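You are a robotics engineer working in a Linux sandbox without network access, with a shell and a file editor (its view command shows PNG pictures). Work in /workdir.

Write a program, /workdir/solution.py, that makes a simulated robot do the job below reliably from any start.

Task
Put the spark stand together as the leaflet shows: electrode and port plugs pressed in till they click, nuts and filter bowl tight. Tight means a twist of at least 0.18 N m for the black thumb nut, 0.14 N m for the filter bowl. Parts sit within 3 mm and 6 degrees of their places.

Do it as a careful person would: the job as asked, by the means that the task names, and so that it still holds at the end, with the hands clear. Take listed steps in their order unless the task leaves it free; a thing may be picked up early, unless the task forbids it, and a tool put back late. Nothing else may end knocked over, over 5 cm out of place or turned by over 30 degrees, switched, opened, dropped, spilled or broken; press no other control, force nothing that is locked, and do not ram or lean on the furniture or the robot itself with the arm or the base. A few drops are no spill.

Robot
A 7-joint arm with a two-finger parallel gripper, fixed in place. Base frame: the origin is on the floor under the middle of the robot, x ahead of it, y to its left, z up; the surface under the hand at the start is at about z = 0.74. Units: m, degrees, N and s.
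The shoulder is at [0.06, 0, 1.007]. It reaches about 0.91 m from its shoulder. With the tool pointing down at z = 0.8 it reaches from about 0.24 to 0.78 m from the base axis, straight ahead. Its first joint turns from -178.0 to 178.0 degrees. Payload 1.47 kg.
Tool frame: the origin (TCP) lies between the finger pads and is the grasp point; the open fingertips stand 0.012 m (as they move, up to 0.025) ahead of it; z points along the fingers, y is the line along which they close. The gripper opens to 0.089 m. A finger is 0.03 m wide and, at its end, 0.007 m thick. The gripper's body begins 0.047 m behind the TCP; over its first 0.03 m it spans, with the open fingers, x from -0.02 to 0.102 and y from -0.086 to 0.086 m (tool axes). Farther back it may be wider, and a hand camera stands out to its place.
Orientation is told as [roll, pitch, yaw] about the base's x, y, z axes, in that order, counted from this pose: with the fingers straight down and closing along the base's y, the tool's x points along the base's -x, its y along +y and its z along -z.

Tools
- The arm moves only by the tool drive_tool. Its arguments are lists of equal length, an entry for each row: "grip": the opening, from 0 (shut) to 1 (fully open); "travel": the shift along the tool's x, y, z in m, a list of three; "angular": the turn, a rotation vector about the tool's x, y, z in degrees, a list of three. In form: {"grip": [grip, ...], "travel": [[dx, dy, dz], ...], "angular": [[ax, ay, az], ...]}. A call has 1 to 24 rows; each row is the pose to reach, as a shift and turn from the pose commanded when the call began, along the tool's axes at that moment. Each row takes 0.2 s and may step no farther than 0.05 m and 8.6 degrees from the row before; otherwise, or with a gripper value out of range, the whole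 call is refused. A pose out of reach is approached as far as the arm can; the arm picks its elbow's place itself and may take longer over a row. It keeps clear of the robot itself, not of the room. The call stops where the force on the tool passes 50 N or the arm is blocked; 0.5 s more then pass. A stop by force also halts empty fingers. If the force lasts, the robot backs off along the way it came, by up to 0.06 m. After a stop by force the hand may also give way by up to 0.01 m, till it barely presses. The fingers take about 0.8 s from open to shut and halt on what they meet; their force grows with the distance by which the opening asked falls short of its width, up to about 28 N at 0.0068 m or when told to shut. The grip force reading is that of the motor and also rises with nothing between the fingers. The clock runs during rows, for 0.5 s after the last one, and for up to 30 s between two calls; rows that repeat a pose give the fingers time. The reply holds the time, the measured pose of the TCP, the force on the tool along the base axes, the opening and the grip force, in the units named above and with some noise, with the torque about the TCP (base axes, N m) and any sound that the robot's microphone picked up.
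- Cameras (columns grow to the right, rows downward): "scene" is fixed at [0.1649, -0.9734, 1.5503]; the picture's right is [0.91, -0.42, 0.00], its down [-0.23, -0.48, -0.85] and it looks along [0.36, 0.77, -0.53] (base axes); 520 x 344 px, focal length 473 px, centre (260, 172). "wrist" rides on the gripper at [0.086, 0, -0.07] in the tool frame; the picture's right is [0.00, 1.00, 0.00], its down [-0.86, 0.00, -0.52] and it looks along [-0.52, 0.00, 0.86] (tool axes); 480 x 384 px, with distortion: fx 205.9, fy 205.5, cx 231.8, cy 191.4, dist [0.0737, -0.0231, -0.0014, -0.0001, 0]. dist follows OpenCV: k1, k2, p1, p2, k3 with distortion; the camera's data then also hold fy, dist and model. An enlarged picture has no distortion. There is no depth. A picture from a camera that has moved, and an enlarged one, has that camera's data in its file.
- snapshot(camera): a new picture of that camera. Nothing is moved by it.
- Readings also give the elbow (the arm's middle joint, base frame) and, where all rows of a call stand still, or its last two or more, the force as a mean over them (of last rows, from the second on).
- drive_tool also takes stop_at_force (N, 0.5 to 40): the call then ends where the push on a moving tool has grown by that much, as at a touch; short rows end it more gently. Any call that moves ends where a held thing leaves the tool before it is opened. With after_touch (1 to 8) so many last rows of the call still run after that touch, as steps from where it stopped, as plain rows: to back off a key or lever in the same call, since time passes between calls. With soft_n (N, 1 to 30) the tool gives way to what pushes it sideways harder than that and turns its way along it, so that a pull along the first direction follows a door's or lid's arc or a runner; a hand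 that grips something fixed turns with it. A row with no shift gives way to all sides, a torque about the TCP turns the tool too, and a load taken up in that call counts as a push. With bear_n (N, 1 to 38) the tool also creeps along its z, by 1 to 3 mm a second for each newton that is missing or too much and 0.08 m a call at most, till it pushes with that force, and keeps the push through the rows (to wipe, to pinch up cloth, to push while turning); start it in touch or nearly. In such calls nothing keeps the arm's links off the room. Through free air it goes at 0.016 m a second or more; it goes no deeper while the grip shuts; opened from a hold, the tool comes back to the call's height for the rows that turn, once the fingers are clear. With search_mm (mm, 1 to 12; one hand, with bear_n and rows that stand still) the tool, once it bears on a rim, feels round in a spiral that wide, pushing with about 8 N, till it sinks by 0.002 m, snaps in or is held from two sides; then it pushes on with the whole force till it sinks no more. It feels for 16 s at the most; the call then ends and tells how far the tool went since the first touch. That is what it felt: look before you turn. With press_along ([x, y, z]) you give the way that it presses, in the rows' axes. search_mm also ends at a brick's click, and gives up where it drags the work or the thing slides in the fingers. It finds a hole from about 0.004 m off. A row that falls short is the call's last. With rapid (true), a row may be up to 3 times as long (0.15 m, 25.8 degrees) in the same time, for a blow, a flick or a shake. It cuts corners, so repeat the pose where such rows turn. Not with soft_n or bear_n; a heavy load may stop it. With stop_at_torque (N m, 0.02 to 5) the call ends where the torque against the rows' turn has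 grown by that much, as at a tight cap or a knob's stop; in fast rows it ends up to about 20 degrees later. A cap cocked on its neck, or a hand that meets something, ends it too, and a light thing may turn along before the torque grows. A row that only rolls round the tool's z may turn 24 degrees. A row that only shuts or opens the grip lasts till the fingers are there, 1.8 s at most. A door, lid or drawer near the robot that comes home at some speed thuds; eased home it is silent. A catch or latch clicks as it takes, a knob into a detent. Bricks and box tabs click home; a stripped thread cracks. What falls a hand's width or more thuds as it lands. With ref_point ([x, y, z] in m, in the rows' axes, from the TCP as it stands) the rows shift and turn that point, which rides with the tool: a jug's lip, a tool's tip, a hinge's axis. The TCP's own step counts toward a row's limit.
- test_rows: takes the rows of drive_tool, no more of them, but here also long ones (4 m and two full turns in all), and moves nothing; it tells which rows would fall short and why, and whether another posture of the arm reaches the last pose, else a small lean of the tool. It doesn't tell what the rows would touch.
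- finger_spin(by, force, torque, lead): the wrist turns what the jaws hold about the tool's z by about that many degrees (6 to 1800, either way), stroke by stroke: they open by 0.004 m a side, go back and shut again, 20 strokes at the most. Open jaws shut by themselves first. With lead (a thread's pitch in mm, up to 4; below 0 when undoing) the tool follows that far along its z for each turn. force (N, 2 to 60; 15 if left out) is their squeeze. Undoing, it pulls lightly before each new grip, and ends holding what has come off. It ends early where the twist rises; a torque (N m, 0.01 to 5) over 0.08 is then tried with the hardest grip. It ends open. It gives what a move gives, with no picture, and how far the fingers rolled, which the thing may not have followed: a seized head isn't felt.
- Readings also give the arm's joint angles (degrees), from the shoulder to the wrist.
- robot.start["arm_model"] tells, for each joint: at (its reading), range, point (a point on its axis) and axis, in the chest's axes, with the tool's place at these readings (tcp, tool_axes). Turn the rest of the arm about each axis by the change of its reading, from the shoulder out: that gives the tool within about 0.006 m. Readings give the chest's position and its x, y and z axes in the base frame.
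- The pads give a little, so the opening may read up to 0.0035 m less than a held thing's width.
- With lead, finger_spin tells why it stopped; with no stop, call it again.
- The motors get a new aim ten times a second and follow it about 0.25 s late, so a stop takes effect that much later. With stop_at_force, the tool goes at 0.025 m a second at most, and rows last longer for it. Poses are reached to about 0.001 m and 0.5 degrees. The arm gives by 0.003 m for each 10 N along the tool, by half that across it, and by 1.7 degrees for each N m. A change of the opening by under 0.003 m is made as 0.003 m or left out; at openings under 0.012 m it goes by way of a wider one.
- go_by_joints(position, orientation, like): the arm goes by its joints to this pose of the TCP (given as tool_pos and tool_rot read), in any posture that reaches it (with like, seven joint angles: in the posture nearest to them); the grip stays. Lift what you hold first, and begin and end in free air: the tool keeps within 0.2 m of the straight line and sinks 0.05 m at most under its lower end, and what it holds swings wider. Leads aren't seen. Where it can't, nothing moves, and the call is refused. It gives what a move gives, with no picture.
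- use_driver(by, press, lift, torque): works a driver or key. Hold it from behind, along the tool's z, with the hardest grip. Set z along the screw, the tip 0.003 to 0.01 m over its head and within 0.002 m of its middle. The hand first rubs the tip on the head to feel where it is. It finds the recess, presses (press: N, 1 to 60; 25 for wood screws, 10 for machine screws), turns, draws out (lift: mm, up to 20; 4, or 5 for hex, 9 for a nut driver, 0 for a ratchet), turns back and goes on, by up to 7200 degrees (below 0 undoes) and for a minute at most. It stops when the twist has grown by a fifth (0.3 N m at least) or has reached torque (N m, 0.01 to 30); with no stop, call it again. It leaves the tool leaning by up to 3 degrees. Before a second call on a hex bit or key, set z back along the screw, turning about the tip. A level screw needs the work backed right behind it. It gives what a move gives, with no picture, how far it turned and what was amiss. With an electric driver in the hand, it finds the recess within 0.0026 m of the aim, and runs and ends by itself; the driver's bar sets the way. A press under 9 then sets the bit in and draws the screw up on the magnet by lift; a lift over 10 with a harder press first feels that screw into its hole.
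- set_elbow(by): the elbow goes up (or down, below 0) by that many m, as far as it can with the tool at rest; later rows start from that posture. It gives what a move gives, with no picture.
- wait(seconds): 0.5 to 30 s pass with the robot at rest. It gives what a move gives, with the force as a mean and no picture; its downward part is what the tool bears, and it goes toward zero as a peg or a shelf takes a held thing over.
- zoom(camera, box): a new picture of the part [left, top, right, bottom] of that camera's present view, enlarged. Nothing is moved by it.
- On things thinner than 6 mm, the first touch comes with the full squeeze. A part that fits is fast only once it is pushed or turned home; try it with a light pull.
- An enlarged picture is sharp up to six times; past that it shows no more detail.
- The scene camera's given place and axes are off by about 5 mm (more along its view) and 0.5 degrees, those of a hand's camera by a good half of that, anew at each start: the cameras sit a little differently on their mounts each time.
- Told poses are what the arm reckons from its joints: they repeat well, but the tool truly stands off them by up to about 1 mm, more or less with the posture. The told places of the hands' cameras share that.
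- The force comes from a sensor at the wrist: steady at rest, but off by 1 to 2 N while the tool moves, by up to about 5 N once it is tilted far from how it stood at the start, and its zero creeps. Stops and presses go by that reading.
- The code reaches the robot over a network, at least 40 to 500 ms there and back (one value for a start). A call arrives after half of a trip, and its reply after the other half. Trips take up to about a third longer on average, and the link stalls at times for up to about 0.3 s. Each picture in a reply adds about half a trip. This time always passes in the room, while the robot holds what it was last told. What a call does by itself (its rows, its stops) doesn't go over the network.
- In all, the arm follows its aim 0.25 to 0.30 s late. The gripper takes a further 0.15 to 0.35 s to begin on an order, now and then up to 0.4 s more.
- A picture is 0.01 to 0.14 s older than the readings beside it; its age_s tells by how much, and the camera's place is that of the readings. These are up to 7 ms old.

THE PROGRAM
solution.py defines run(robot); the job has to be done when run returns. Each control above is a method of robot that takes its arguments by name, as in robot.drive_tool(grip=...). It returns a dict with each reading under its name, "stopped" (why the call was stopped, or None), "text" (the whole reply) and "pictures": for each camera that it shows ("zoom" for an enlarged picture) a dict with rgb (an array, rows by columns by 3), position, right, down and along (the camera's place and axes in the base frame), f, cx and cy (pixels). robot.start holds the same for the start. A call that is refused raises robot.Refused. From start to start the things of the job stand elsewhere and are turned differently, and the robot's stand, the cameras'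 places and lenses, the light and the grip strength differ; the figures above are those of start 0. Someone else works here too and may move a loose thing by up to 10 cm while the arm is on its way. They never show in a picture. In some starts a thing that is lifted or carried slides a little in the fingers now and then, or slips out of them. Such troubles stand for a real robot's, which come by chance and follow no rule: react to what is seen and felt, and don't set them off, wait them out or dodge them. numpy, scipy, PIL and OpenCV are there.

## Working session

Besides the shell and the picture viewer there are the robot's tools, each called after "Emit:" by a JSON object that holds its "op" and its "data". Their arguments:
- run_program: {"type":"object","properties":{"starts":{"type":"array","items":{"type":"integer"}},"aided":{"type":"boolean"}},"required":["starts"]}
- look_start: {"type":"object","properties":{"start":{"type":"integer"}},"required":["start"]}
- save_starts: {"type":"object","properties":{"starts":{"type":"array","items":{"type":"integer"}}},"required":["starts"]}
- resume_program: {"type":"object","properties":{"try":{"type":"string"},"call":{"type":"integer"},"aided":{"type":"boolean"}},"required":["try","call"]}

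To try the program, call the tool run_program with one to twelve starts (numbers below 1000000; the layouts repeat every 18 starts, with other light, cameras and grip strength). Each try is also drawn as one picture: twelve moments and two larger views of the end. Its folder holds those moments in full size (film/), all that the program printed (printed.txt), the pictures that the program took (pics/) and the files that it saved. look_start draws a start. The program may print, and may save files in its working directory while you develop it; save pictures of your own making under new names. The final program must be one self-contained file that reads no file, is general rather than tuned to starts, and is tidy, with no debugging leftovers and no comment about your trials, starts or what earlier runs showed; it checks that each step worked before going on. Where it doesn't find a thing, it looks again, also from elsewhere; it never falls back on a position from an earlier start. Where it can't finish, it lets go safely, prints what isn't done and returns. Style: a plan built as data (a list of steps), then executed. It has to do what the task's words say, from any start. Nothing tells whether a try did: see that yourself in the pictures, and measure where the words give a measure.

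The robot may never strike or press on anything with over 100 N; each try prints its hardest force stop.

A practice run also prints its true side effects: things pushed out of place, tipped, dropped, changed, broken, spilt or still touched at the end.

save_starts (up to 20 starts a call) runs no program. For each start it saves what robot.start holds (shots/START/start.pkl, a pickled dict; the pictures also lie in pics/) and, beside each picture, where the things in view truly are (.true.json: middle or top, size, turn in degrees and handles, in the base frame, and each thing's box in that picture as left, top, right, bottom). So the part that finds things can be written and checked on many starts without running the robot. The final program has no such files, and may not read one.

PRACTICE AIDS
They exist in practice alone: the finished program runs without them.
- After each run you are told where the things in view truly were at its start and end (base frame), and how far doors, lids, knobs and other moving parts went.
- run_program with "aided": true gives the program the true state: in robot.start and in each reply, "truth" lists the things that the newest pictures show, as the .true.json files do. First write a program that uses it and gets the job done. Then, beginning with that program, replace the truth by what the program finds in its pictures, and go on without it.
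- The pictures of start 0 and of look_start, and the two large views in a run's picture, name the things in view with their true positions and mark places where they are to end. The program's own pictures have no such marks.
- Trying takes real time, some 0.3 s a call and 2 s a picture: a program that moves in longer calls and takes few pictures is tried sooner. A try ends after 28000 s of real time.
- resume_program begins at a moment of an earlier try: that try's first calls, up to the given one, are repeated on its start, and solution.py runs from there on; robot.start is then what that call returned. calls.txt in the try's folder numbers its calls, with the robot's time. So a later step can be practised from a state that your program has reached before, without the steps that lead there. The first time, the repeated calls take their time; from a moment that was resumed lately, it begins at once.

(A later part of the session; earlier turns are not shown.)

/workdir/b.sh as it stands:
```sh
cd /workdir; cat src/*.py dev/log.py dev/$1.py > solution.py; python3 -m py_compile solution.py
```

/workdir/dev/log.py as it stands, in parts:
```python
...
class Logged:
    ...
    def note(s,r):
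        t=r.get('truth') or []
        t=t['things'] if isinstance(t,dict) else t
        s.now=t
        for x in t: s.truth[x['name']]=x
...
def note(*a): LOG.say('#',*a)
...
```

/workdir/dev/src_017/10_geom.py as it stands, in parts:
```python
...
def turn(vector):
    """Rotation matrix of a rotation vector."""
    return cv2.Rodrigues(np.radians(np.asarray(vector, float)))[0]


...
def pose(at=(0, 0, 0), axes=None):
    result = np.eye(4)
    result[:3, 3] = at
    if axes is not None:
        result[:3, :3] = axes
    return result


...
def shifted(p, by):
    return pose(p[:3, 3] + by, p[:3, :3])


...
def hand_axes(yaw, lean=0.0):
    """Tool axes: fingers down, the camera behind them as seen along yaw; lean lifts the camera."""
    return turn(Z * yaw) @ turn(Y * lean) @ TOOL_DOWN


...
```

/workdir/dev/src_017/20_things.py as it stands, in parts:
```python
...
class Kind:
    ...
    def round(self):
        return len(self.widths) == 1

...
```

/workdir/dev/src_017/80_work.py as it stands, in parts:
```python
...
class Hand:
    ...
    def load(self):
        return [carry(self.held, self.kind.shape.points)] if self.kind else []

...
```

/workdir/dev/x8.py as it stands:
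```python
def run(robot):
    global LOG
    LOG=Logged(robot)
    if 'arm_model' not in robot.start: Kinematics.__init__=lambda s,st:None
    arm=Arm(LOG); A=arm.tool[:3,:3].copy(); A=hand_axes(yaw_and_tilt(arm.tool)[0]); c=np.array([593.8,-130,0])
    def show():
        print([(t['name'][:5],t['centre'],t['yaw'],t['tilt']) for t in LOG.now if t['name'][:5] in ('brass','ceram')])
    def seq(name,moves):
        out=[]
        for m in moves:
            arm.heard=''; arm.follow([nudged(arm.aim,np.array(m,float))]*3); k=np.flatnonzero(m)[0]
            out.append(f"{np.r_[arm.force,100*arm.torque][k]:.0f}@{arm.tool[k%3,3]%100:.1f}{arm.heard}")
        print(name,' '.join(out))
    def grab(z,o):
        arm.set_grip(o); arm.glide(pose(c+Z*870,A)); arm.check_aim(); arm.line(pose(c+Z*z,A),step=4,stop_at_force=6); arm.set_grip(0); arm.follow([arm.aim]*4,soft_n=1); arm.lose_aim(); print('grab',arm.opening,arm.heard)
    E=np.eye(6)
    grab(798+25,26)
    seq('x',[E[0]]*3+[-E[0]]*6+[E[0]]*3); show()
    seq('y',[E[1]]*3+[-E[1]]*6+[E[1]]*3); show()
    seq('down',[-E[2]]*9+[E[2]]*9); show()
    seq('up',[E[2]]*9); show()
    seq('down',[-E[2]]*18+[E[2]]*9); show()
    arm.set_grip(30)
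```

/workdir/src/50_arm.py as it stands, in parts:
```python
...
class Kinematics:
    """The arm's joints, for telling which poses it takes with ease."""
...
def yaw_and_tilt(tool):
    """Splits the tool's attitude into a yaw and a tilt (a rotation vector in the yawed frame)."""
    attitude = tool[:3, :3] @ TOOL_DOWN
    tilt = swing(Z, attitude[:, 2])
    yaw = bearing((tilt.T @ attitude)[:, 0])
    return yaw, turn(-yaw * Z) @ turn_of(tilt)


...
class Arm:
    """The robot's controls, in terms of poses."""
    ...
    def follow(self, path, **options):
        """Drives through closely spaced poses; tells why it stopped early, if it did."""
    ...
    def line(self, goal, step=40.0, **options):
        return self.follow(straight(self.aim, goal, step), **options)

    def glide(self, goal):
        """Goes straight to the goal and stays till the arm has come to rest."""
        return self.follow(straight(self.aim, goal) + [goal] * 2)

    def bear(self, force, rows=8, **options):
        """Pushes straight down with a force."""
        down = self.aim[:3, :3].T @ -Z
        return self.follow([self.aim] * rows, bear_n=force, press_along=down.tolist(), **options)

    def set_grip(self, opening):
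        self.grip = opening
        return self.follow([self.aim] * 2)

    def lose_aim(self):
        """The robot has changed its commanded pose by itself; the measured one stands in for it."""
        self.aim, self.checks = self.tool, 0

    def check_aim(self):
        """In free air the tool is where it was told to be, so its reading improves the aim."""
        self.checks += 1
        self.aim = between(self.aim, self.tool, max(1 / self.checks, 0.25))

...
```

Emit:
{"op": "resume_program", "data": {"try": "032_start37", "call": 81, "aided": true}}

```text
start 37: the program ran to its end; ended at 266 s after 84 calls; force stops 0; side effects: none; picture: runs/036_start37/film.png
truly, at the start (base frame, m): spark stand base middle [0.542, -0.135, 0.788], turned -164.0 degrees; ceramic insulator middle [0.591, 0.242, 0.767], turned -81.0 degrees; sealing ring middle [0.595, 0.14, 0.762], turned -83.0 degrees; copper chamber ring middle [0.678, 0.103, 0.762], turned 22.0 degrees; sample table plate middle [0.666, 0.193, 0.764], turned -83.0 degrees; window slide middle [0.59, -0.4, 0.771], turned -90.0 degrees; filter cartridge middle [0.646, -0.272, 0.768], turned -174.0 degrees; brass electrode middle [0.526, 0.126, 0.779], turned -83.0 degrees; black thumb nut middle [0.678, -0.355, 0.757], turned 158.0 degrees; black thumb nut middle [0.62, -0.349, 0.757], turned 144.0 degrees; filter bowl middle [0.548, -0.291, 0.771], turned -50.0 degrees; blue port plug middle [0.515, -0.362, 0.766], turned -90.0 degrees; red port plug middle [0.714, -0.248, 0.749], turned -108.0 degrees; electrode rest middle [0.526, 0.126, 0.759], turned -83.0 degrees; spark chamber board middle [0.594, 0.185, 0.75], turned -83.0 degrees
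truly, at the end (base frame, m): spark stand base middle [0.542, -0.135, 0.788], turned -164.0 degrees; ceramic insulator middle [0.594, -0.131, 0.779], turned -129.0 degrees; sealing ring middle [0.595, 0.14, 0.762], turned -83.0 degrees; copper chamber ring middle [0.678, 0.103, 0.762], turned 22.0 degrees; sample table plate middle [0.666, 0.193, 0.764], turned -83.0 degrees; window slide middle [0.59, -0.4, 0.771], turned -90.0 degrees; filter cartridge middle [0.646, -0.272, 0.768], turned -174.0 degrees; brass electrode middle [0.594, -0.13, 0.789], turned -115.0 degrees; black thumb nut middle [0.678, -0.355, 0.757], turned 158.0 degrees; black thumb nut middle [0.62, -0.349, 0.757], turned 144.0 degrees; filter bowl middle [0.548, -0.291, 0.771], turned -50.0 degrees; blue port plug middle [0.515, -0.362, 0.766], turned -90.0 degrees; red port plug middle [0.714, -0.248, 0.749], turned -108.0 degrees; argon line board middle [0.59, -0.35, 0.75], turned -90.0 degrees; spark stand leaflet middle [0.844, -0.115, 0.873], turned -91.0 degrees; plug stand middle [0.515, -0.362, 0.756], turned -90.0 degrees
grab 12.0 
x -1@94.3pop -2@94.8 -4@95.2 -1@95.6 0@94.7 2@94.0 3@93.2 3@92.8 5@92.1 3@92.2 2@92.4 0@92.9
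[('ceram', [0.594, -0.131, 0.779], -128.0, 1), ('brass', [0.594, -0.131, 0.789], -113.0, 2)]
y -0@70.0 -1@70.7 -1@71.0 -0@71.0 0@70.8 1@70.4 2@69.9 2@69.6 3@69.4 2@69.6 1@69.8 1@69.9
[('ceram', [0.594, -0.131, 0.779], -128.0, 0), ('brass', [0.594, -0.131, 0.789], -113.0, 1)]
down 3@23.6 6@23.5 8@23.5 9@23.4 10@23.4 11@23.4 13@23.4 14@23.3 16@22.9 14@23.0 12@23.0 11@23.0 9@23.1 7@23.3 6@23.3 4@23.3 3@23.3 1@23.5
[('ceram', [0.594, -0.13, 0.779], -129.0, 0), ('brass', [0.594, -0.131, 0.789], -114.0, 0)]
up -1@24.0 -1@25.2 -1@26.0 -1@26.9 -1@27.7 -1@28.6 -1@29.7 -1@31.3 -1@31.9
[('ceram', [0.594, -0.13, 0.779], -129.0, 0), ('brass', [0.594, -0.131, 0.798], -114.0, 0)]
down -1@30.7 -1@29.6 -1@28.4 -1@28.5 -1@27.1 -1@25.8 -1@24.8 -1@23.7 1@23.5 2@23.4 4@23.4 6@23.4 7@23.4 9@23.3 10@23.3 12@23.2 14@23.2 15@22.9 13@22.9 12@22.9 10@23.0 9@23.0 7@23.1 5@23.1 3@23.2 2@23.1 1@23.2
[('ceram', [0.594, -0.131, 0.779], -129.0, 0), ('brass', [0.594, -0.131, 0.789], -115.0, 1)]
```

```bash
cd /workdir; python3 - <<'EOF'
s=open('dev/x8.py').read()
s=s[:s.index("    grab(798+25,26)")]
s+='''    def press(fs):
        out=[]
        for f in fs:
            arm.heard=''; arm.bear(f,soft_n=1); out.append(f"{f}@{arm.tool[2,3]%100:.1f}{arm.heard}")
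        print('press',' '.join(out))
    grab(798+25,26)
    seq('up',[E[2]]*12); show()
    arm.line(shifted(arm.aim,-20*Z),step=1.5,stop_at_force=3)
    press((5,10,14,17,20,23,26,30,34,26,18,10,4,1)); show()
    seq('x',[E[0]]*3+[-E[0]]*6+[E[0]]*3); show()
    seq('up',[E[2]]*9); show()
    arm.line(shifted(arm.aim,-20*Z),step=1.5,stop_at_force=3)
    arm.set_grip(30)
'''
open('dev/x8.py','w').write(s)
EOF
sh b.sh x8
```

```text
(no output)
```

Emit:
{"op": "resume_program", "data": {"try": "032_start37", "call": 81, "aided": true}}

```text
start 37: the program ran to its end; ended at 250 s after 55 calls; force stops 0; side effects: none; picture: runs/037_start37/film.png
truly, at the start (base frame, m): spark stand base middle [0.542, -0.135, 0.788], turned -164.0 degrees; ceramic insulator middle [0.591, 0.242, 0.767], turned -81.0 degrees; sealing ring middle [0.595, 0.14, 0.762], turned -83.0 degrees; copper chamber ring middle [0.678, 0.103, 0.762], turned 22.0 degrees; sample table plate middle [0.666, 0.193, 0.764], turned -83.0 degrees; window slide middle [0.59, -0.4, 0.771], turned -90.0 degrees; filter cartridge middle [0.646, -0.272, 0.768], turned -174.0 degrees; brass electrode middle [0.526, 0.126, 0.779], turned -83.0 degrees; black thumb nut middle [0.678, -0.355, 0.757], turned 158.0 degrees; black thumb nut middle [0.62, -0.349, 0.757], turned 144.0 degrees; filter bowl middle [0.548, -0.291, 0.771], turned -50.0 degrees; blue port plug middle [0.515, -0.362, 0.766], turned -90.0 degrees; red port plug middle [0.714, -0.248, 0.749], turned -108.0 degrees; electrode rest middle [0.526, 0.126, 0.759], turned -83.0 degrees; spark chamber board middle [0.594, 0.185, 0.75], turned -83.0 degrees
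truly, at the end (base frame, m): spark stand base middle [0.542, -0.135, 0.788], turned -164.0 degrees; ceramic insulator middle [0.594, -0.13, 0.779], turned -127.0 degrees; sealing ring middle [0.595, 0.14, 0.762], turned -83.0 degrees; copper chamber ring middle [0.678, 0.103, 0.762], turned 22.0 degrees; sample table plate middle [0.666, 0.193, 0.764], turned -83.0 degrees; window slide middle [0.59, -0.4, 0.771], turned -90.0 degrees; filter cartridge middle [0.646, -0.272, 0.768], turned -174.0 degrees; brass electrode middle [0.594, -0.131, 0.789], turned -115.0 degrees; black thumb nut middle [0.678, -0.355, 0.757], turned 158.0 degrees; black thumb nut middle [0.62, -0.349, 0.757], turned 144.0 degrees; filter bowl middle [0.548, -0.291, 0.771], turned -50.0 degrees; blue port plug middle [0.515, -0.362, 0.766], turned -90.0 degrees; red port plug middle [0.714, -0.248, 0.749], turned -108.0 degrees; argon line board middle [0.59, -0.35, 0.75], turned -90.0 degrees; spark stand leaflet middle [0.844, -0.115, 0.873], turned -91.0 degrees; plug stand middle [0.515, -0.362, 0.756], turned -90.0 degrees
grab 12.0 
up -1@22.6 -6@22.6 -0@25.2pop -1@26.3 -1@27.2 -1@28.0 -1@29.7 -1@30.6 -1@31.4 -1@32.3 -1@33.2 -1@34.1
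[('ceram', [0.594, -0.13, 0.779], -127.0, 0), ('brass', [0.594, -0.131, 0.799], -113.0, 0)]
press 5@23.8 10@23.8 14@23.6 17@23.5 20@21.5snap 23@21.5 26@21.5 30@21.5 34@21.5 26@21.5pop 18@21.6 10@21.6 4@21.5 1@21.7
[('ceram', [0.594, -0.13, 0.779], -127.0, 1), ('brass', [0.594, -0.13, 0.788], -114.0, 1)]
x -0@93.1 -1@94.8 -1@95.0 -1@94.9 1@93.8 2@93.1 3@92.6 4@91.7 5@91.5 4@91.5 2@91.8 1@91.9
[('ceram', [0.594, -0.13, 0.779], -128.0, 1), ('brass', [0.593, -0.13, 0.789], -114.0, 2)]
up 1@22.4 -1@23.2 -1@24.1 -1@24.9 -1@25.9 -1@26.9 -1@27.8 -1@29.6 -1@30.6
[('ceram', [0.594, -0.13, 0.779], -128.0, 0), ('brass', [0.593, -0.13, 0.797], -114.0, 2)]
```

```bash
cd /workdir; grep -l "pop" runs/*/log.txt runs/*/printed.txt | tr '\n' ' '; echo; grep -l "fing.*lead" runs/*/log.txt | wc -l; for s in 36 37 39 43 45 46 47 48; do echo $s $(awk '/===== (copper|sampl|ceram|seal)/{f=1} /===== (black|brass)/{f=0} f' runs/032_start$s/log.txt | grep -E '^# (=====|miss|left|eased|searched|seat)' | sed 's/# //; s/===== \(....\).*/\n\1/' | tr -s ' ' | tr '\n' ' '); done | cut -c1-420; grep -E '^# (turned|stroke)' runs/032_start37/log.txt | head -6; grep -E '^# (turned|stroke)' runs/032_start36/log.txt | head -7
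```

```text
runs/012_start18/log.txt runs/017_start44/log.txt runs/032_start36/log.txt runs/032_start37/log.txt runs/032_start47/log.txt runs/035_start37/log.txt runs/036_start37/log.txt runs/037_start37/log.txt runs/033_start37/printed.txt runs/034_start37/printed.txt runs/035_start37/printed.txt runs/036_start37/printed.txt runs/037_start37/printed.txt 
41
36 cera miss [0.25 0.14] left 0.2 seat [0.1 0.5 0.7] 0.58 seal miss [-0.07 0.22] left -1.3 seat [-0.1 1. 0.4] 0.9 copp copp miss [ 0.52 -0.42] left 0.6 seat [ 0.5 -0.3 1.1] 0.83 samp miss [-0.03 0.11] left 0.1 seat [ 0.6 -0.1 0.5] 0.81
37 cera miss [-0.26 0.3 ] left -0.3 seat [-0.8 -0. 0.2] 0.69 seal miss [-0.45 -0.38] left -1.9 seat [0.4 0.1 0.2] 0.92 copp miss [-0.12 0.24] left -0.0 seat [ 0.1 -0.1 0.4] 0.86 samp miss [-0.11 -0.22] left -0.2 seat [ 0. 0.6 -0.2] 0.85
39 cera miss [-0.23 -0.1 ] left 0.4 seat [-0.6 -0.2 0.5] 0.7 seal miss [0.5 0.31] left -1.4 seat [-0.6 0.4 0.4] 0.92 copp miss [ 0.05 -0.01] left 0.2 seat [0.2 0.1 0.7] 0.9 samp miss [-0.35 -0.1 ] left 0.1 seat [0.2 0.3 0.3] 0.82
43 cera miss [-0.3 -0.45] left 0.5 seat [-0. -0.2 0.6] 0.6 seal miss [0.17 0.05] left -1.1 seat [0.3 0.4 0.7] 0.89 copp miss [-0.23 -0.1 ] left 0.9 seat [ 0. -0.1 0.7] 0.88 samp miss [-0.19 -0.01] left 0.1 seat [0.4 0.3 0. ] 0.77
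45 cera miss [-0.63 0.54] left 0.6 seat [-0.4 -0.3 0.2] 0.69 seal miss [0.12 0.37] left -1.4 seat [-0.3 0.3 0.2] 0.94 copp miss [-0.02 0.09] left 0.6 seat [-0.7 -0.4 0.4] 0.85 samp miss [-0.09 -0. ] left 0.1 seat [0.1 0.7 0. ] 0.86
46 cera miss [ 0.06 -0.23] left 0.6 seat [ 0.7 -0.2 0.9] 0.62 seal miss [0.06 0.49] left -0.5 seat [0. 0.3 0.5] 0.76 copp miss [0.03 0.1 ] left -0.0 seat [ 0.7 -0.2 0.9] 0.83 samp miss [ 0.05 -0.1 ] left 0.4 seat [ 0.4 -0.5 -0.1] 0.8
47 cera miss [-0.01 0.03] left 0.3 seat [-0.6 0.2 0.4] 0.7 seal miss [ 0.17 -0.09] left -0.7 seat [-0.4 0.7 0.5] 0.92 copp miss [-0.18 0.18] left 0.8 seat [-0.6 0. 0.5] 0.86 samp miss [-0.31 0.08] left 0.2 seat [-0.3 0.6 0.2] 0.8
48 cera miss [-0.02 -0.24] left 0.1 seat [-0.1 0.3 0.5] 0.67 seal miss [ 0.01 -0.18] left -1.3 seat [-0.1 0.3 0.4] 0.94 copp miss [0.33 0.03] left 0.1 seat [0.2 0.3 0.4] 0.84 samp miss [ 0.19 -0.96] left 0.2 seat [ 0.2 0.6 -0.2] 0.88
# stroke 0.1 45 -62 27.6 [-1 -2  0 -1 -3  1] 
# stroke 0.1 45 -77 27.9 [ 2 -2 -1  0  0 -4] 
# stroke 0.1 90 -17 27.9 [4 0 4 2 3 4] 
# stroke 0.1 90 -32 27.9 [4 0 3 3 6 7] 
# stroke 0.1 135 27 27.9 [10  7  9  7  9 11] pop
# turned 0.1 131 9 27.9 [ 9 10  9  8 11 13] pop
# stroke 0.1 45 -50 27.9 [ 1  1 -2  1  0  1] 
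# stroke 0.1 45 -75 27.5 [ 3 -2  1 -2  0  1] 
# stroke 0.1 90 -6 27.9 [4 2 3 4 5 6] popsnap
# stroke 0.1 90 -31 27.9 [3 3 3 3 5 5] popsnap
# stroke 0.1 135 39 27.9 [8 9 8 9 9 9] popsnappopsnap
# stroke 0.1 141 20 27.9 [14  9 10  7  6 16] popsnappopsnap
# turned 0.1 154 57 27.9 [ 0 14  2 -4  0 26] popsnappopsnap
```

```bash
cd /workdir; n=$(grep -n '===== tighten' runs/032_start37/log.txt | head -1| cut -d: -f1); sed -n "$((n-3)),$((n+16))p" runs/032_start37/log.txt | sed 's/ q\[[^]]*\]//; s/drive {[^}]*} -> //' | cut -c1-100 | grep -v zoom; grep -E '^(2[0-9][0-9]) ' runs/032_start37/log.txt | grep soft_n | sed 's/drive {[^}]*} -> //' | cut -c1-60;  grep -B3 "pop'" runs/012_start18/log.txt | cut -c1-120; python3 -c "
import json; d=json.load(open('runs/032_start37/pics/000_scene.json')); print(d)" | cut -c1-400
```

```text
216 665.1 [559.6, -140.1, 902.0] [0.1, -15.1, 15.8] F[0.88, 0.33, -0.15] T[-0.07, 0.12, 0.0] o39.6 g
# seat [ 0.3 -0.2  0.3] 0.8
# ===== tighten black thumb nut
218 670.8 [632.5, -119.6, 871.5] [0.1, 0.1, 165.8] F[0.42, 0.12, -0.09] T[-0.02, 0.06, 0.01] o39.6 g
# base [-0.1  0.4  0.2] 0.02 0.75
220 673.0 [555.8, -141.1, 871.4] [0.1, 0.1, 165.7] F[0.44, 0.14, -0.01] T[-0.04, 0.06, 0.0] o39.6 g0
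# base [-0.2  0.2  0.2] -0.02 0.78
222 675.3 [633.0, -118.8, 870.8] [0.1, 0.1, 165.7] F[0.25, 0.09, -0.16] T[-0.03, 0.03, 0.01] o39.6 g
223 677.3 [633.1, -119.5, 846.2] [0.1, 0.1, 165.8] F[0.4, 0.1, 0.0] T[-0.02, 0.07, 0.01] o39.6 g0.0 
224 678.5 [633.1, -119.4, 846.6] [0.1, 0.1, 165.7] F[0.33, 0.11, -0.07] T[-0.04, 0.04, 0.0] o39.6 g0
225 679.6 [633.0, -119.4, 845.6] [0.1, 0.1, 165.8] F[0.36, 0.14, -0.07] T[-0.01, 0.05, 0.02] o39.6 g
226 681.2 [633.3, -118.9, 844.6] [0.1, 0.1, 165.8] F[0.46, 0.68, 0.12] T[0.0, 0.02, 0.01] o27.6 g27.
227 682.6 [633.3, -118.9, 844.6] [0.1, 0.1, 165.7] F[1.16, 0.91, 0.04] T[0.0, 0.0, 0.0] o27.6 g28.4 
228 684.5 [633.3, -118.9, 844.6] [0.1, 0.1, 164.9] F[0.56, 0.12, 0.11] T[-0.02, 0.04, 0.04] o27.6 g2
229 685.7 [633.3, -118.9, 844.6] [0.1, 0.1, 163.2] F[1.1, -0.09, -2.19] T[-0.03, 0.03, 0.02] o27.6 g
230 686.9 [633.3, -118.9, 844.6] [0.1, 0.1, 161.0] F[0.63, 0.15, -2.85] T[-0.01, 0.04, 0.01] o27.6 g
231 688.0 [633.3, -118.9, 844.5] [0.1, 0.1, 153.1] F[0.47, 0.05, -2.93] T[-0.04, 0.09, 0.0] o27.6 g2
227 682.6 [633.3, -118.9, 844.6] [0.1, 0.1, 165.7] F[1.16, 0
241 703.8 [556.0, -140.9, 846.0] [-0.2, -0.1, 165.6] F[0.64,
256 724.6 [632.3, -118.8, 845.6] [-0.1, 0.2, 165.9] F[0.75, 
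270 743.9 [555.9, -140.8, 845.9] [0.0, 0.0, 166.1] F[0.37, -
284 763.2 [633.2, -118.9, 846.3] [0.0, 0.0, 165.7] F[0.6, 0.
# left -1.1
65 164.5 drive {'n': 8, 'g': 4.0, 'd': [0.0, 0.0, 0.0], 'bear_n': 36, 'soft_n': 3} -> [660.1, 62.2, 820.9] [0.2, 0.2, -1
# left -1.1
66 166.5 drive {'n': 5, 'g': 4.0, 'd': [0.0, 0.0, 0.0], 'bear_n': 2} -> [657.7, 61.4, 822.4] [0.2, 0.0, -122.1] F[8.33, 
{'position': [0.1674, -0.5955, 1.4643], 'right': [0.7741, -0.6331, 0.0], 'down': [-0.4344, -0.5312, -0.7274], 'along': [0.4605, 0.5631, -0.6862], 'f': 441.4, 'cx': 260.0, 'cy': 172.0, 'age_s': 0.09}
```

```bash
cd /workdir; cat > dev/x9.py <<'EOF'
CAM=dict(position=[0.1674,-0.5955,1.4643],right=[0.7741,-0.6331,0.0],down=[-0.4344,-0.5312,-0.7274],along=[0.4605,0.5631,-0.6862],f=441.4)
def run(robot):
    global LOG
    LOG=Logged(robot)
    if 'arm_model' not in robot.start: Kinematics.__init__=lambda s,st:None
    arm=Arm(LOG); A=hand_axes(yaw_and_tilt(arm.tool)[0])
    def px(p):
        d=np.array(p)/1000-CAM['position']; z=d@CAM['along']; return np.array([d@CAM['right'],d@CAM['down']])/z*CAM['f']+(260,172), z*1000/CAM['f']
    first={}
    def track():
        c,mm=px((594,-130,795)); w=np.array([27,18.]); 
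        r=LOG.zoom(camera='scene',box=[*(c-w),*(c+w)]); k=mm*54/r['pictures']['zoom']['rgb'].shape[1]; out=[]
        for n in ('coppe','seali','ceram','brass','sampl'):
            for t in LOG.now:
                if t['name'][:5]==n:
                    b=np.array(t['box'],float); v=np.r_[(b[:2]+b[2:])/2*k,t['yaw']]
                    if n not in first: first[n]=v; note(n,b,k)
                    d=v-first[n]; out.append(f"{n[:2]} {d[0]:.1f},{d[1]:.1f},{d[2]:.0f}")
        return ' | '.join(out)
    print(track())
    for k in range(10):
        c=np.array([(633,-119,0),(556,-141,0)][k%2],float)
        arm.grip=40; arm.glide(pose(c+Z*872,A)); arm.check_aim(); arm.line(pose(c+Z*845.5,A),step=4,stop_at_force=6); z=arm.torque[2]
        arm.set_grip(0); arm.follow([arm.aim]*4,soft_n=1); arm.lose_aim(); T=[]; arm.heard=''
        for _ in range(6):
            arm.follow([arm.aim@pose(axes=turn(Z*7.5))]*3); T.append(round(100*(arm.torque[2]-z))); note(track())
        arm.set_grip(40); arm.glide(shifted(arm.aim,Z*27))
        print(T[1::2],arm.heard,track())
EOF
sh b.sh x9
```

```text
(no output)
```

Emit:
{"op": "resume_program", "data": {"try": "032_start37", "call": 220, "aided": true}}

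```text
start 37: the program crashed; ended at 393 s after 1 calls; force stops 0; side effects: none; picture: runs/038_start37/film.png
truly, at the start (base frame, m): spark stand base middle [0.542, -0.135, 0.788], turned -164.0 degrees; ceramic insulator middle [0.591, 0.242, 0.767], turned -81.0 degrees; sealing ring middle [0.595, 0.14, 0.762], turned -83.0 degrees; copper chamber ring middle [0.678, 0.103, 0.762], turned 22.0 degrees; sample table plate middle [0.666, 0.193, 0.764], turned -83.0 degrees; window slide middle [0.59, -0.4, 0.771], turned -90.0 degrees; filter cartridge middle [0.646, -0.272, 0.768], turned -174.0 degrees; brass electrode middle [0.526, 0.126, 0.779], turned -83.0 degrees; black thumb nut middle [0.678, -0.355, 0.757], turned 158.0 degrees; black thumb nut middle [0.62, -0.349, 0.757], turned 144.0 degrees; filter bowl middle [0.548, -0.291, 0.771], turned -50.0 degrees; blue port plug middle [0.515, -0.362, 0.766], turned -90.0 degrees; red port plug middle [0.714, -0.248, 0.749], turned -108.0 degrees; electrode rest middle [0.526, 0.126, 0.759], turned -83.0 degrees; spark chamber board middle [0.594, 0.185, 0.75], turned -83.0 degrees
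truly, at the end (base frame, m): spark stand base middle [0.542, -0.135, 0.788], turned -164.0 degrees; ceramic insulator middle [0.595, -0.131, 0.779], turned -127.0 degrees; sealing ring middle [0.643, 0.142, 0.765], turned 105.0 degrees; copper chamber ring middle [0.678, 0.103, 0.762], turned 22.0 degrees; sample table plate middle [0.666, 0.193, 0.764], turned -83.0 degrees; window slide middle [0.59, -0.4, 0.771], turned -90.0 degrees; filter cartridge middle [0.646, -0.272, 0.768], turned -174.0 degrees; brass electrode middle [0.594, -0.13, 0.788], turned -112.0 degrees; black thumb nut middle [0.678, -0.355, 0.757], turned 158.0 degrees; black thumb nut middle [0.62, -0.349, 0.757], turned 144.0 degrees; filter bowl middle [0.548, -0.291, 0.771], turned -50.0 degrees; blue port plug middle [0.515, -0.362, 0.766], turned -90.0 degrees; red port plug middle [0.714, -0.248, 0.749], turned -108.0 degrees; spark chamber board middle [0.594, 0.185, 0.75], turned -83.0 degrees; electrode rest middle [0.526, 0.127, 0.759], turned -83.0 degrees; spark stand leaflet middle [0.844, -0.115, 0.873], turned -91.0 degrees
Traceback (most recent call last):
  File "solution.py", line 2138, in run
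    print(track())
          ~~~~~^^
  File "solution.py", line 2134, in track
    b=np.array(t['box'],float); v=np.r_[(b[:2]+b[2:])/2*k,t['yaw']]
               ~^^^^^^^
KeyError: 'box'
```

```bash
cd /workdir; n=$(grep -n '===== tighten' runs/032_start36/log.txt | head -1| cut -d: -f1); sed -n "$((n+1)),$((n+3))p" runs/032_start36/log.txt | sed 's/ q\[[^]]*\]//; s/drive {[^}]*} -> //' | cut -c1-100 | grep -v zoom; awk '/===== tighten/{f=1} f' runs/032_start36/log.txt | grep soft_n | head -2 | sed 's/drive {[^}]*} -> //' | cut -c1-60;  python3 -c "
import json; d=json.load(open('runs/032_start36/pics/000_scene.json')); print(d)" | cut -c1-400; tail -3 runs/038_start37/calls.txt; grep -n -A3 -B1 'SETBACK' runs/032_start37/log.txt | head -8 | cut -c1-150
```

```text
235 740.7 [660.1, 101.7, 869.4] [0.0, 0.1, -166.9] F[-1.11, 0.43, 1.31] T[-0.09, -0.18, 0.01] o39.6 
# base [ 0.  -0.2  0.1] -0.03 0.59
243 752.0 [660.0, 101.1, 845.3] [-0.1, 0.0, -166.9] F[-0.83,
257 772.0 [657.2, 21.2, 844.5] [-0.1, -0.4, 177.9] F[-1.38, 
{'position': [-0.0765, -0.6804, 1.7119], 'right': [0.7103, -0.7039, 0.0], 'down': [-0.4519, -0.4561, -0.7667], 'along': [0.5396, 0.5446, -0.6421], 'f': 472.6, 'cx': 260.0, 'cy': 172.0, 'age_s': 0.037}
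219 390.9 s zoom
220 393.1 s drive_tool
221 393.2 s zoom
658-559 1123.4 drive {'n': 2, 'g': 40.0, 'd': [0.0, 0.0, 0.0]} -> [556.3, -140.7, 845.9] [-0.2, -0.1, -108.6] F[0.19, 0.51, -0.61] T[-0.06, 0.07, 0.01
659:# SETBACK it holds a twist of only 0.07 N m
660-560 1124.5 drive {'n': 3, 'g': 40.0, 'd': [-0.1, -0.1, -30.0]} -> [556.1, -141.0, 875.3] [-0.2, -0.1, -108.6] F[0.16, 0.45, -0.22] T[-0.06, 0.06, 
661-# ===== tighten black thumb nut
662-561 1128.4 drive {'n': 16, 'g': 40.0, 'd': [45.0, 65.9, 4.3]} -> [632.5, -118.7, 871.7] [0.1, 0.4, 166.1] F[0.31, 0.52, -0.54] T[-0.06, 0.05, 0.01
--
963-848 1503.3 drive {'n': 2, 'g': 40.0, 'd': [0.0, 0.0, 0.0]} -> [556.4, -140.7, 845.8] [0.2, 0.0, -148.8] F[0.39, 0.52, -0.43] T[-0.05, 0.06, 0.01] 
964:# SETBACK it holds a twist of only 0.17 N m
```

```bash
cd /workdir; cat > dev/x9.py <<'EOF'
CAM=dict(position=[-0.0765,-0.6804,1.7119],right=[0.7103,-0.7039,0.0],down=[-0.4519,-0.4561,-0.7667],along=[0.5396,0.5446,-0.6421],f=472.6)
def run(robot):
    global LOG
    LOG=Logged(robot)
    if 'arm_model' not in robot.start: Kinematics.__init__=lambda s,st:None
    arm=Arm(LOG); A=hand_axes(yaw_and_tilt(arm.tool)[0]); pics=[]
    def px(p):
        d=np.array(p)/1000-CAM['position']; z=d@CAM['along']; return np.array([d@CAM['right'],d@CAM['down']])/z*CAM['f']+(260,172), z*1000/CAM['f']
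    def track():
        c,mm=px((658.6,61.3,795)); w=np.array([43,28.5]); 
        pics.append(LOG.zoom(camera='scene',box=[*(c-w),*(c+w)])['pictures']['zoom']['rgb'])
        return [(t['name'][:2],t['yaw']) for t in LOG.now if t['name'][:5] in ('coppe','seali','ceram','brass','sampl','spark')]
    print(track())
    for k in range(10):
        c=np.array([(660,101.3,0),(657.2,21.2,0)][k%2],float)
        arm.grip=40; arm.glide(pose(c+Z*872,A)); arm.check_aim(); arm.line(pose(c+Z*845,A),step=4,stop_at_force=6); z=arm.torque[2]
        arm.set_grip(0); arm.follow([arm.aim]*4,soft_n=1); arm.lose_aim(); T=[]; arm.heard=''
        for _ in range(6):
            arm.follow([arm.aim@pose(axes=turn(Z*7.5))]*3); T.append(round(100*(arm.torque[2]-z))); y=track()
        arm.set_grip(40); arm.glide(shifted(arm.aim,Z*27))
        print(T[1::2],arm.heard,' '.join(f'{a}{b:.0f}' for a,b in y))
    pickle.dump(pics,open('zooms.pkl','wb'))
EOF
sh b.sh x9
```

```text
(no output)
```

Emit:
{"op": "resume_program", "data": {"try": "032_start36", "call": 235, "aided": true}}

```text
start 36: the program ran to its end; ended at 930 s after 181 calls; force stops 0; side effects: none; picture: runs/039_start36/film.png
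truly, at the start (base frame, m): spark stand base middle [0.647, 0.01, 0.788], turned -92.0 degrees; ceramic insulator middle [0.54, 0.353, 0.767], turned -96.0 degrees; sealing ring middle [0.632, 0.233, 0.762], turned -91.0 degrees; copper chamber ring middle [0.634, 0.328, 0.762], turned -91.0 degrees; sample table plate middle [0.71, 0.277, 0.764], turned -91.0 degrees; window slide middle [0.64, -0.3, 0.771], turned -90.0 degrees; filter cartridge middle [0.62, -0.167, 0.768], turned -56.0 degrees; brass electrode middle [0.562, 0.23, 0.779], turned -91.0 degrees; black thumb nut middle [0.672, -0.222, 0.757], turned 37.0 degrees; black thumb nut middle [0.712, -0.158, 0.757], turned -8.0 degrees; filter bowl middle [0.566, -0.21, 0.771], turned 2.0 degrees; blue port plug middle [0.544, -0.156, 0.759], turned 72.0 degrees; red port plug middle [0.752, -0.341, 0.759], turned 21.0 degrees; electrode rest middle [0.562, 0.23, 0.759], turned -91.0 degrees; spark chamber board middle [0.638, 0.278, 0.75], turned -91.0 degrees
truly, at the end (base frame, m): spark stand base middle [0.647, 0.01, 0.788], turned -92.0 degrees; sealing ring middle [0.66, 0.061, 0.782], turned -49.0 degrees; copper chamber ring middle [0.658, 0.061, 0.797], turned -63.0 degrees; sample table plate middle [0.658, 0.061, 0.813], turned -92.0 degrees; window slide middle [0.64, -0.3, 0.771], turned -90.0 degrees; filter cartridge middle [0.62, -0.167, 0.768], turned -56.0 degrees; brass electrode middle [0.659, 0.061, 0.788], turned -64.0 degrees; black thumb nut middle [0.658, 0.021, 0.824], turned -44.0 degrees; black thumb nut middle [0.661, 0.101, 0.824], turned -53.0 degrees; filter bowl middle [0.566, -0.21, 0.771], turned 2.0 degrees; blue port plug middle [0.544, -0.156, 0.759],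 turned 76.0 degrees; red port plug middle [0.752, -0.341, 0.759], turned 13.0 degrees; spark stand leaflet middle [0.901, 0.002, 0.873], turned -88.0 degrees; electrode rest middle [0.561, 0.23, 0.759], turned -91.0 degrees; spark chamber board middle [0.638, 0.278, 0.75], turned -91.0 degrees; argon line board middle [0.64, -0.25, 0.75], turned -90.0 degrees
[('sp', -92.0), ('ce', -68.0), ('se', -49.0), ('co', -63.0), ('sa', -92.0), ('br', -64.0), ('sp', -91.0), ('sp', -88.0)]
[0, 0, 1]  sp-92 ce-68 se-49 co-63 sa-92 br-64 sp-91 sp-88
[0, 2, 2]  sp-92 ce-68 se-49 co-63 sa-92 br-64 sp-88 sp-91
[2, 4, 5] pop sp-92 ce-68 se-49 co-63 sa-92 br-64 sp-91 sp-88
[3, 2, 4]  sp-92 ce-68 se-49 co-63 sa-92 br-64 sp-88 sp-91
[8, 5, 10]  sp-92 ce-68 se-49 co-63 sa-92 br-64 sp-91 sp-88
[6, 8, 11]  sp-92 ce-68 se-49 co-63 sa-92 br-64 sp-88 sp-91
[17, 16, 7]  sp-92 ce-68 se-49 co-63 sa-92 br-64 sp-91 sp-88
[7, 9, 16]  sp-92 ce-68 se-49 co-63 sa-92 br-64 sp-88 sp-91
[-6, 29, 45]  sp-92 ce-68 se-49 co-63 sa-92 br-64 sp-91 sp-88
[18, 52, 38]  sp-92 ce-68 se-49 co-63 sa-92 br-64 sp-88 sp-91
```

```bash
cd /workdir; grep -n -E "pop'" runs/039_start36/log.txt | sed 's/ q\[[^]]*\]//; s/drive {[^}]*} -> //' | cut -c1-150; grep -E '^[0-9]+ zoom|pop' runs/039_start36/log.txt | grep -n pop | cut -c1-10; python3 -c "
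import pickle,cv2,numpy as np
p=pickle.load(open('runs/039_start36/zooms.pkl','rb')); print(len(p),p[0].shape)
cv2.imwrite('dev/z.png',np.hstack([p[0],p[17]])[...,::-1])"
```

```text
46:46 789.6 [659.7, 101.2, 845.6] [0.1, -0.1, 170.9] F[-1.12, 1.19, 1.58] T[-0.17, -0.18, 0.04] o27.9 g27.6 {'heard': 'pop'}
16:46 789.
61 (344, 520, 3)
```

View /workdir/dev/z.png

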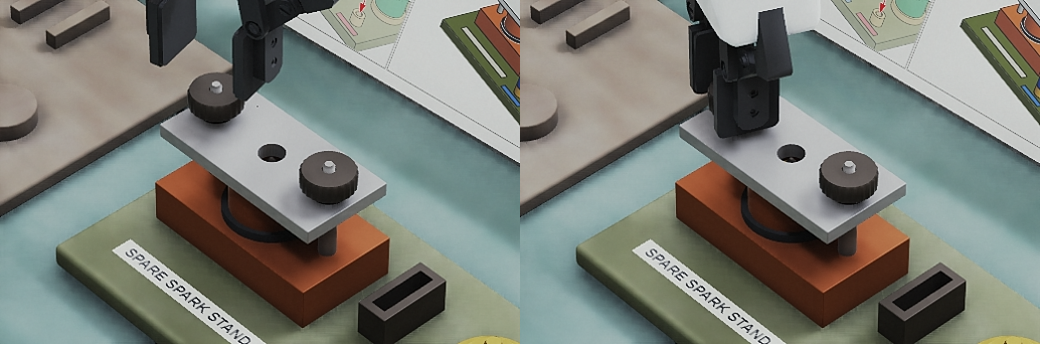

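```bash
cd /workdir; cat > dev/reg.py <<'EOF'
import pickle,cv2,numpy as np,sys
p=pickle.load(open(sys.argv[1],'rb'))
g=[cv2.GaussianBlur(cv2.cvtColor(x,cv2.COLOR_RGB2GRAY).astype(np.float32),(0,0),1) for x in p]
P=dict(hole=(256,140,290,168),corner=(300,215,345,238),seal=(218,185,290,245),ring=(226,184,262,228),block=(300,295,360,335))
def reg(a,b,box):
    l,t,r,bt=box; w=np.array([[1,0,l],[0,1,t]],np.float32)
    try: c,w=cv2.findTransformECC(a[t:bt,l:r],b,w,cv2.MOTION_TRANSLATION,(3,50,1e-5),None,1)
    except Exception: return '   ?,?   '
    return f"{(w[0,2]-l)*.48:4.1f},{(w[1,2]-t)*.48:4.1f}" if c>.9 else '    -    '
print('   ',list(P))
for i in [6,12,13,14,15,16,17,18,24,27,30,36,42,48,54]:
    print(i,' | '.join(reg(g[0],g[i],b) for b in P.values()))
cv2.imwrite('dev/z.png',cv2.resize(np.hstack([(p[i][125:255,205:320]/255.)**.5*255 for i in (0,15,16,54)]).astype(np.uint8)[...,::-1],None,fx=2.2,fy=2.2,interpolation=cv2.INTER_CUBIC))
EOF
python3 dev/reg.py runs/039_start36/zooms.pkl
```

```text
    ['hole', 'corner', 'seal', 'ring', 'block']
6 -0.1,-0.0 |  0.0,-0.1 |  0.1, 0.0 |  0.0, 0.0 | -0.0,-0.0
12     -     |     -     | -0.1, 0.2 | -0.1, 0.2 | -0.0,-0.0
13 -0.2, 0.1 | -0.1, 0.1 | -0.2, 0.1 | -0.1, 0.2 | -0.0,-0.0
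14 -0.2, 0.1 | -0.1, 0.1 | -0.1, 0.2 | -0.1, 0.2 | -0.0,-0.0
15 -0.2, 0.1 | -0.1, 0.1 | -0.1, 0.2 | -0.1, 0.3 |  0.0,-0.0
16 -0.3, 0.1 | -0.0, 0.0 | -0.1, 0.2 | -0.1, 0.3 | -0.0,-0.0
17 -0.4, 0.2 | -0.0, 0.0 | -0.1, 0.2 | -0.1, 0.3 | -0.0,-0.0
18 -0.4, 0.2 | -0.0, 0.1 | -0.2, 0.2 | -0.2, 0.3 | -0.0,-0.0
24     -     |     -     | -0.4, 0.5 | -0.4, 0.5 | -0.0, 0.0
27 -0.6, 0.4 | -0.4, 0.3 | -0.4, 0.5 | -0.3, 0.6 | -0.0,-0.0
30 -0.6, 0.4 | -0.4, 0.3 | -0.3, 0.5 | -0.3, 0.6 | -0.0,-0.0
36 -1.2, 0.4 |     -     | -0.4, 0.6 | -0.3, 0.7 | -0.0, 0.0
42 -0.6, 0.4 | -0.4, 0.4 | -0.3, 0.6 | -0.3, 0.7 | -0.0,-0.0
48     -     |     -     | -0.4, 0.6 | -0.3, 0.8 | -0.0, 0.0
54 -0.6, 0.5 | -0.4, 0.4 | -0.3, 0.6 | -0.2, 0.8 | -0.0,-0.0
```

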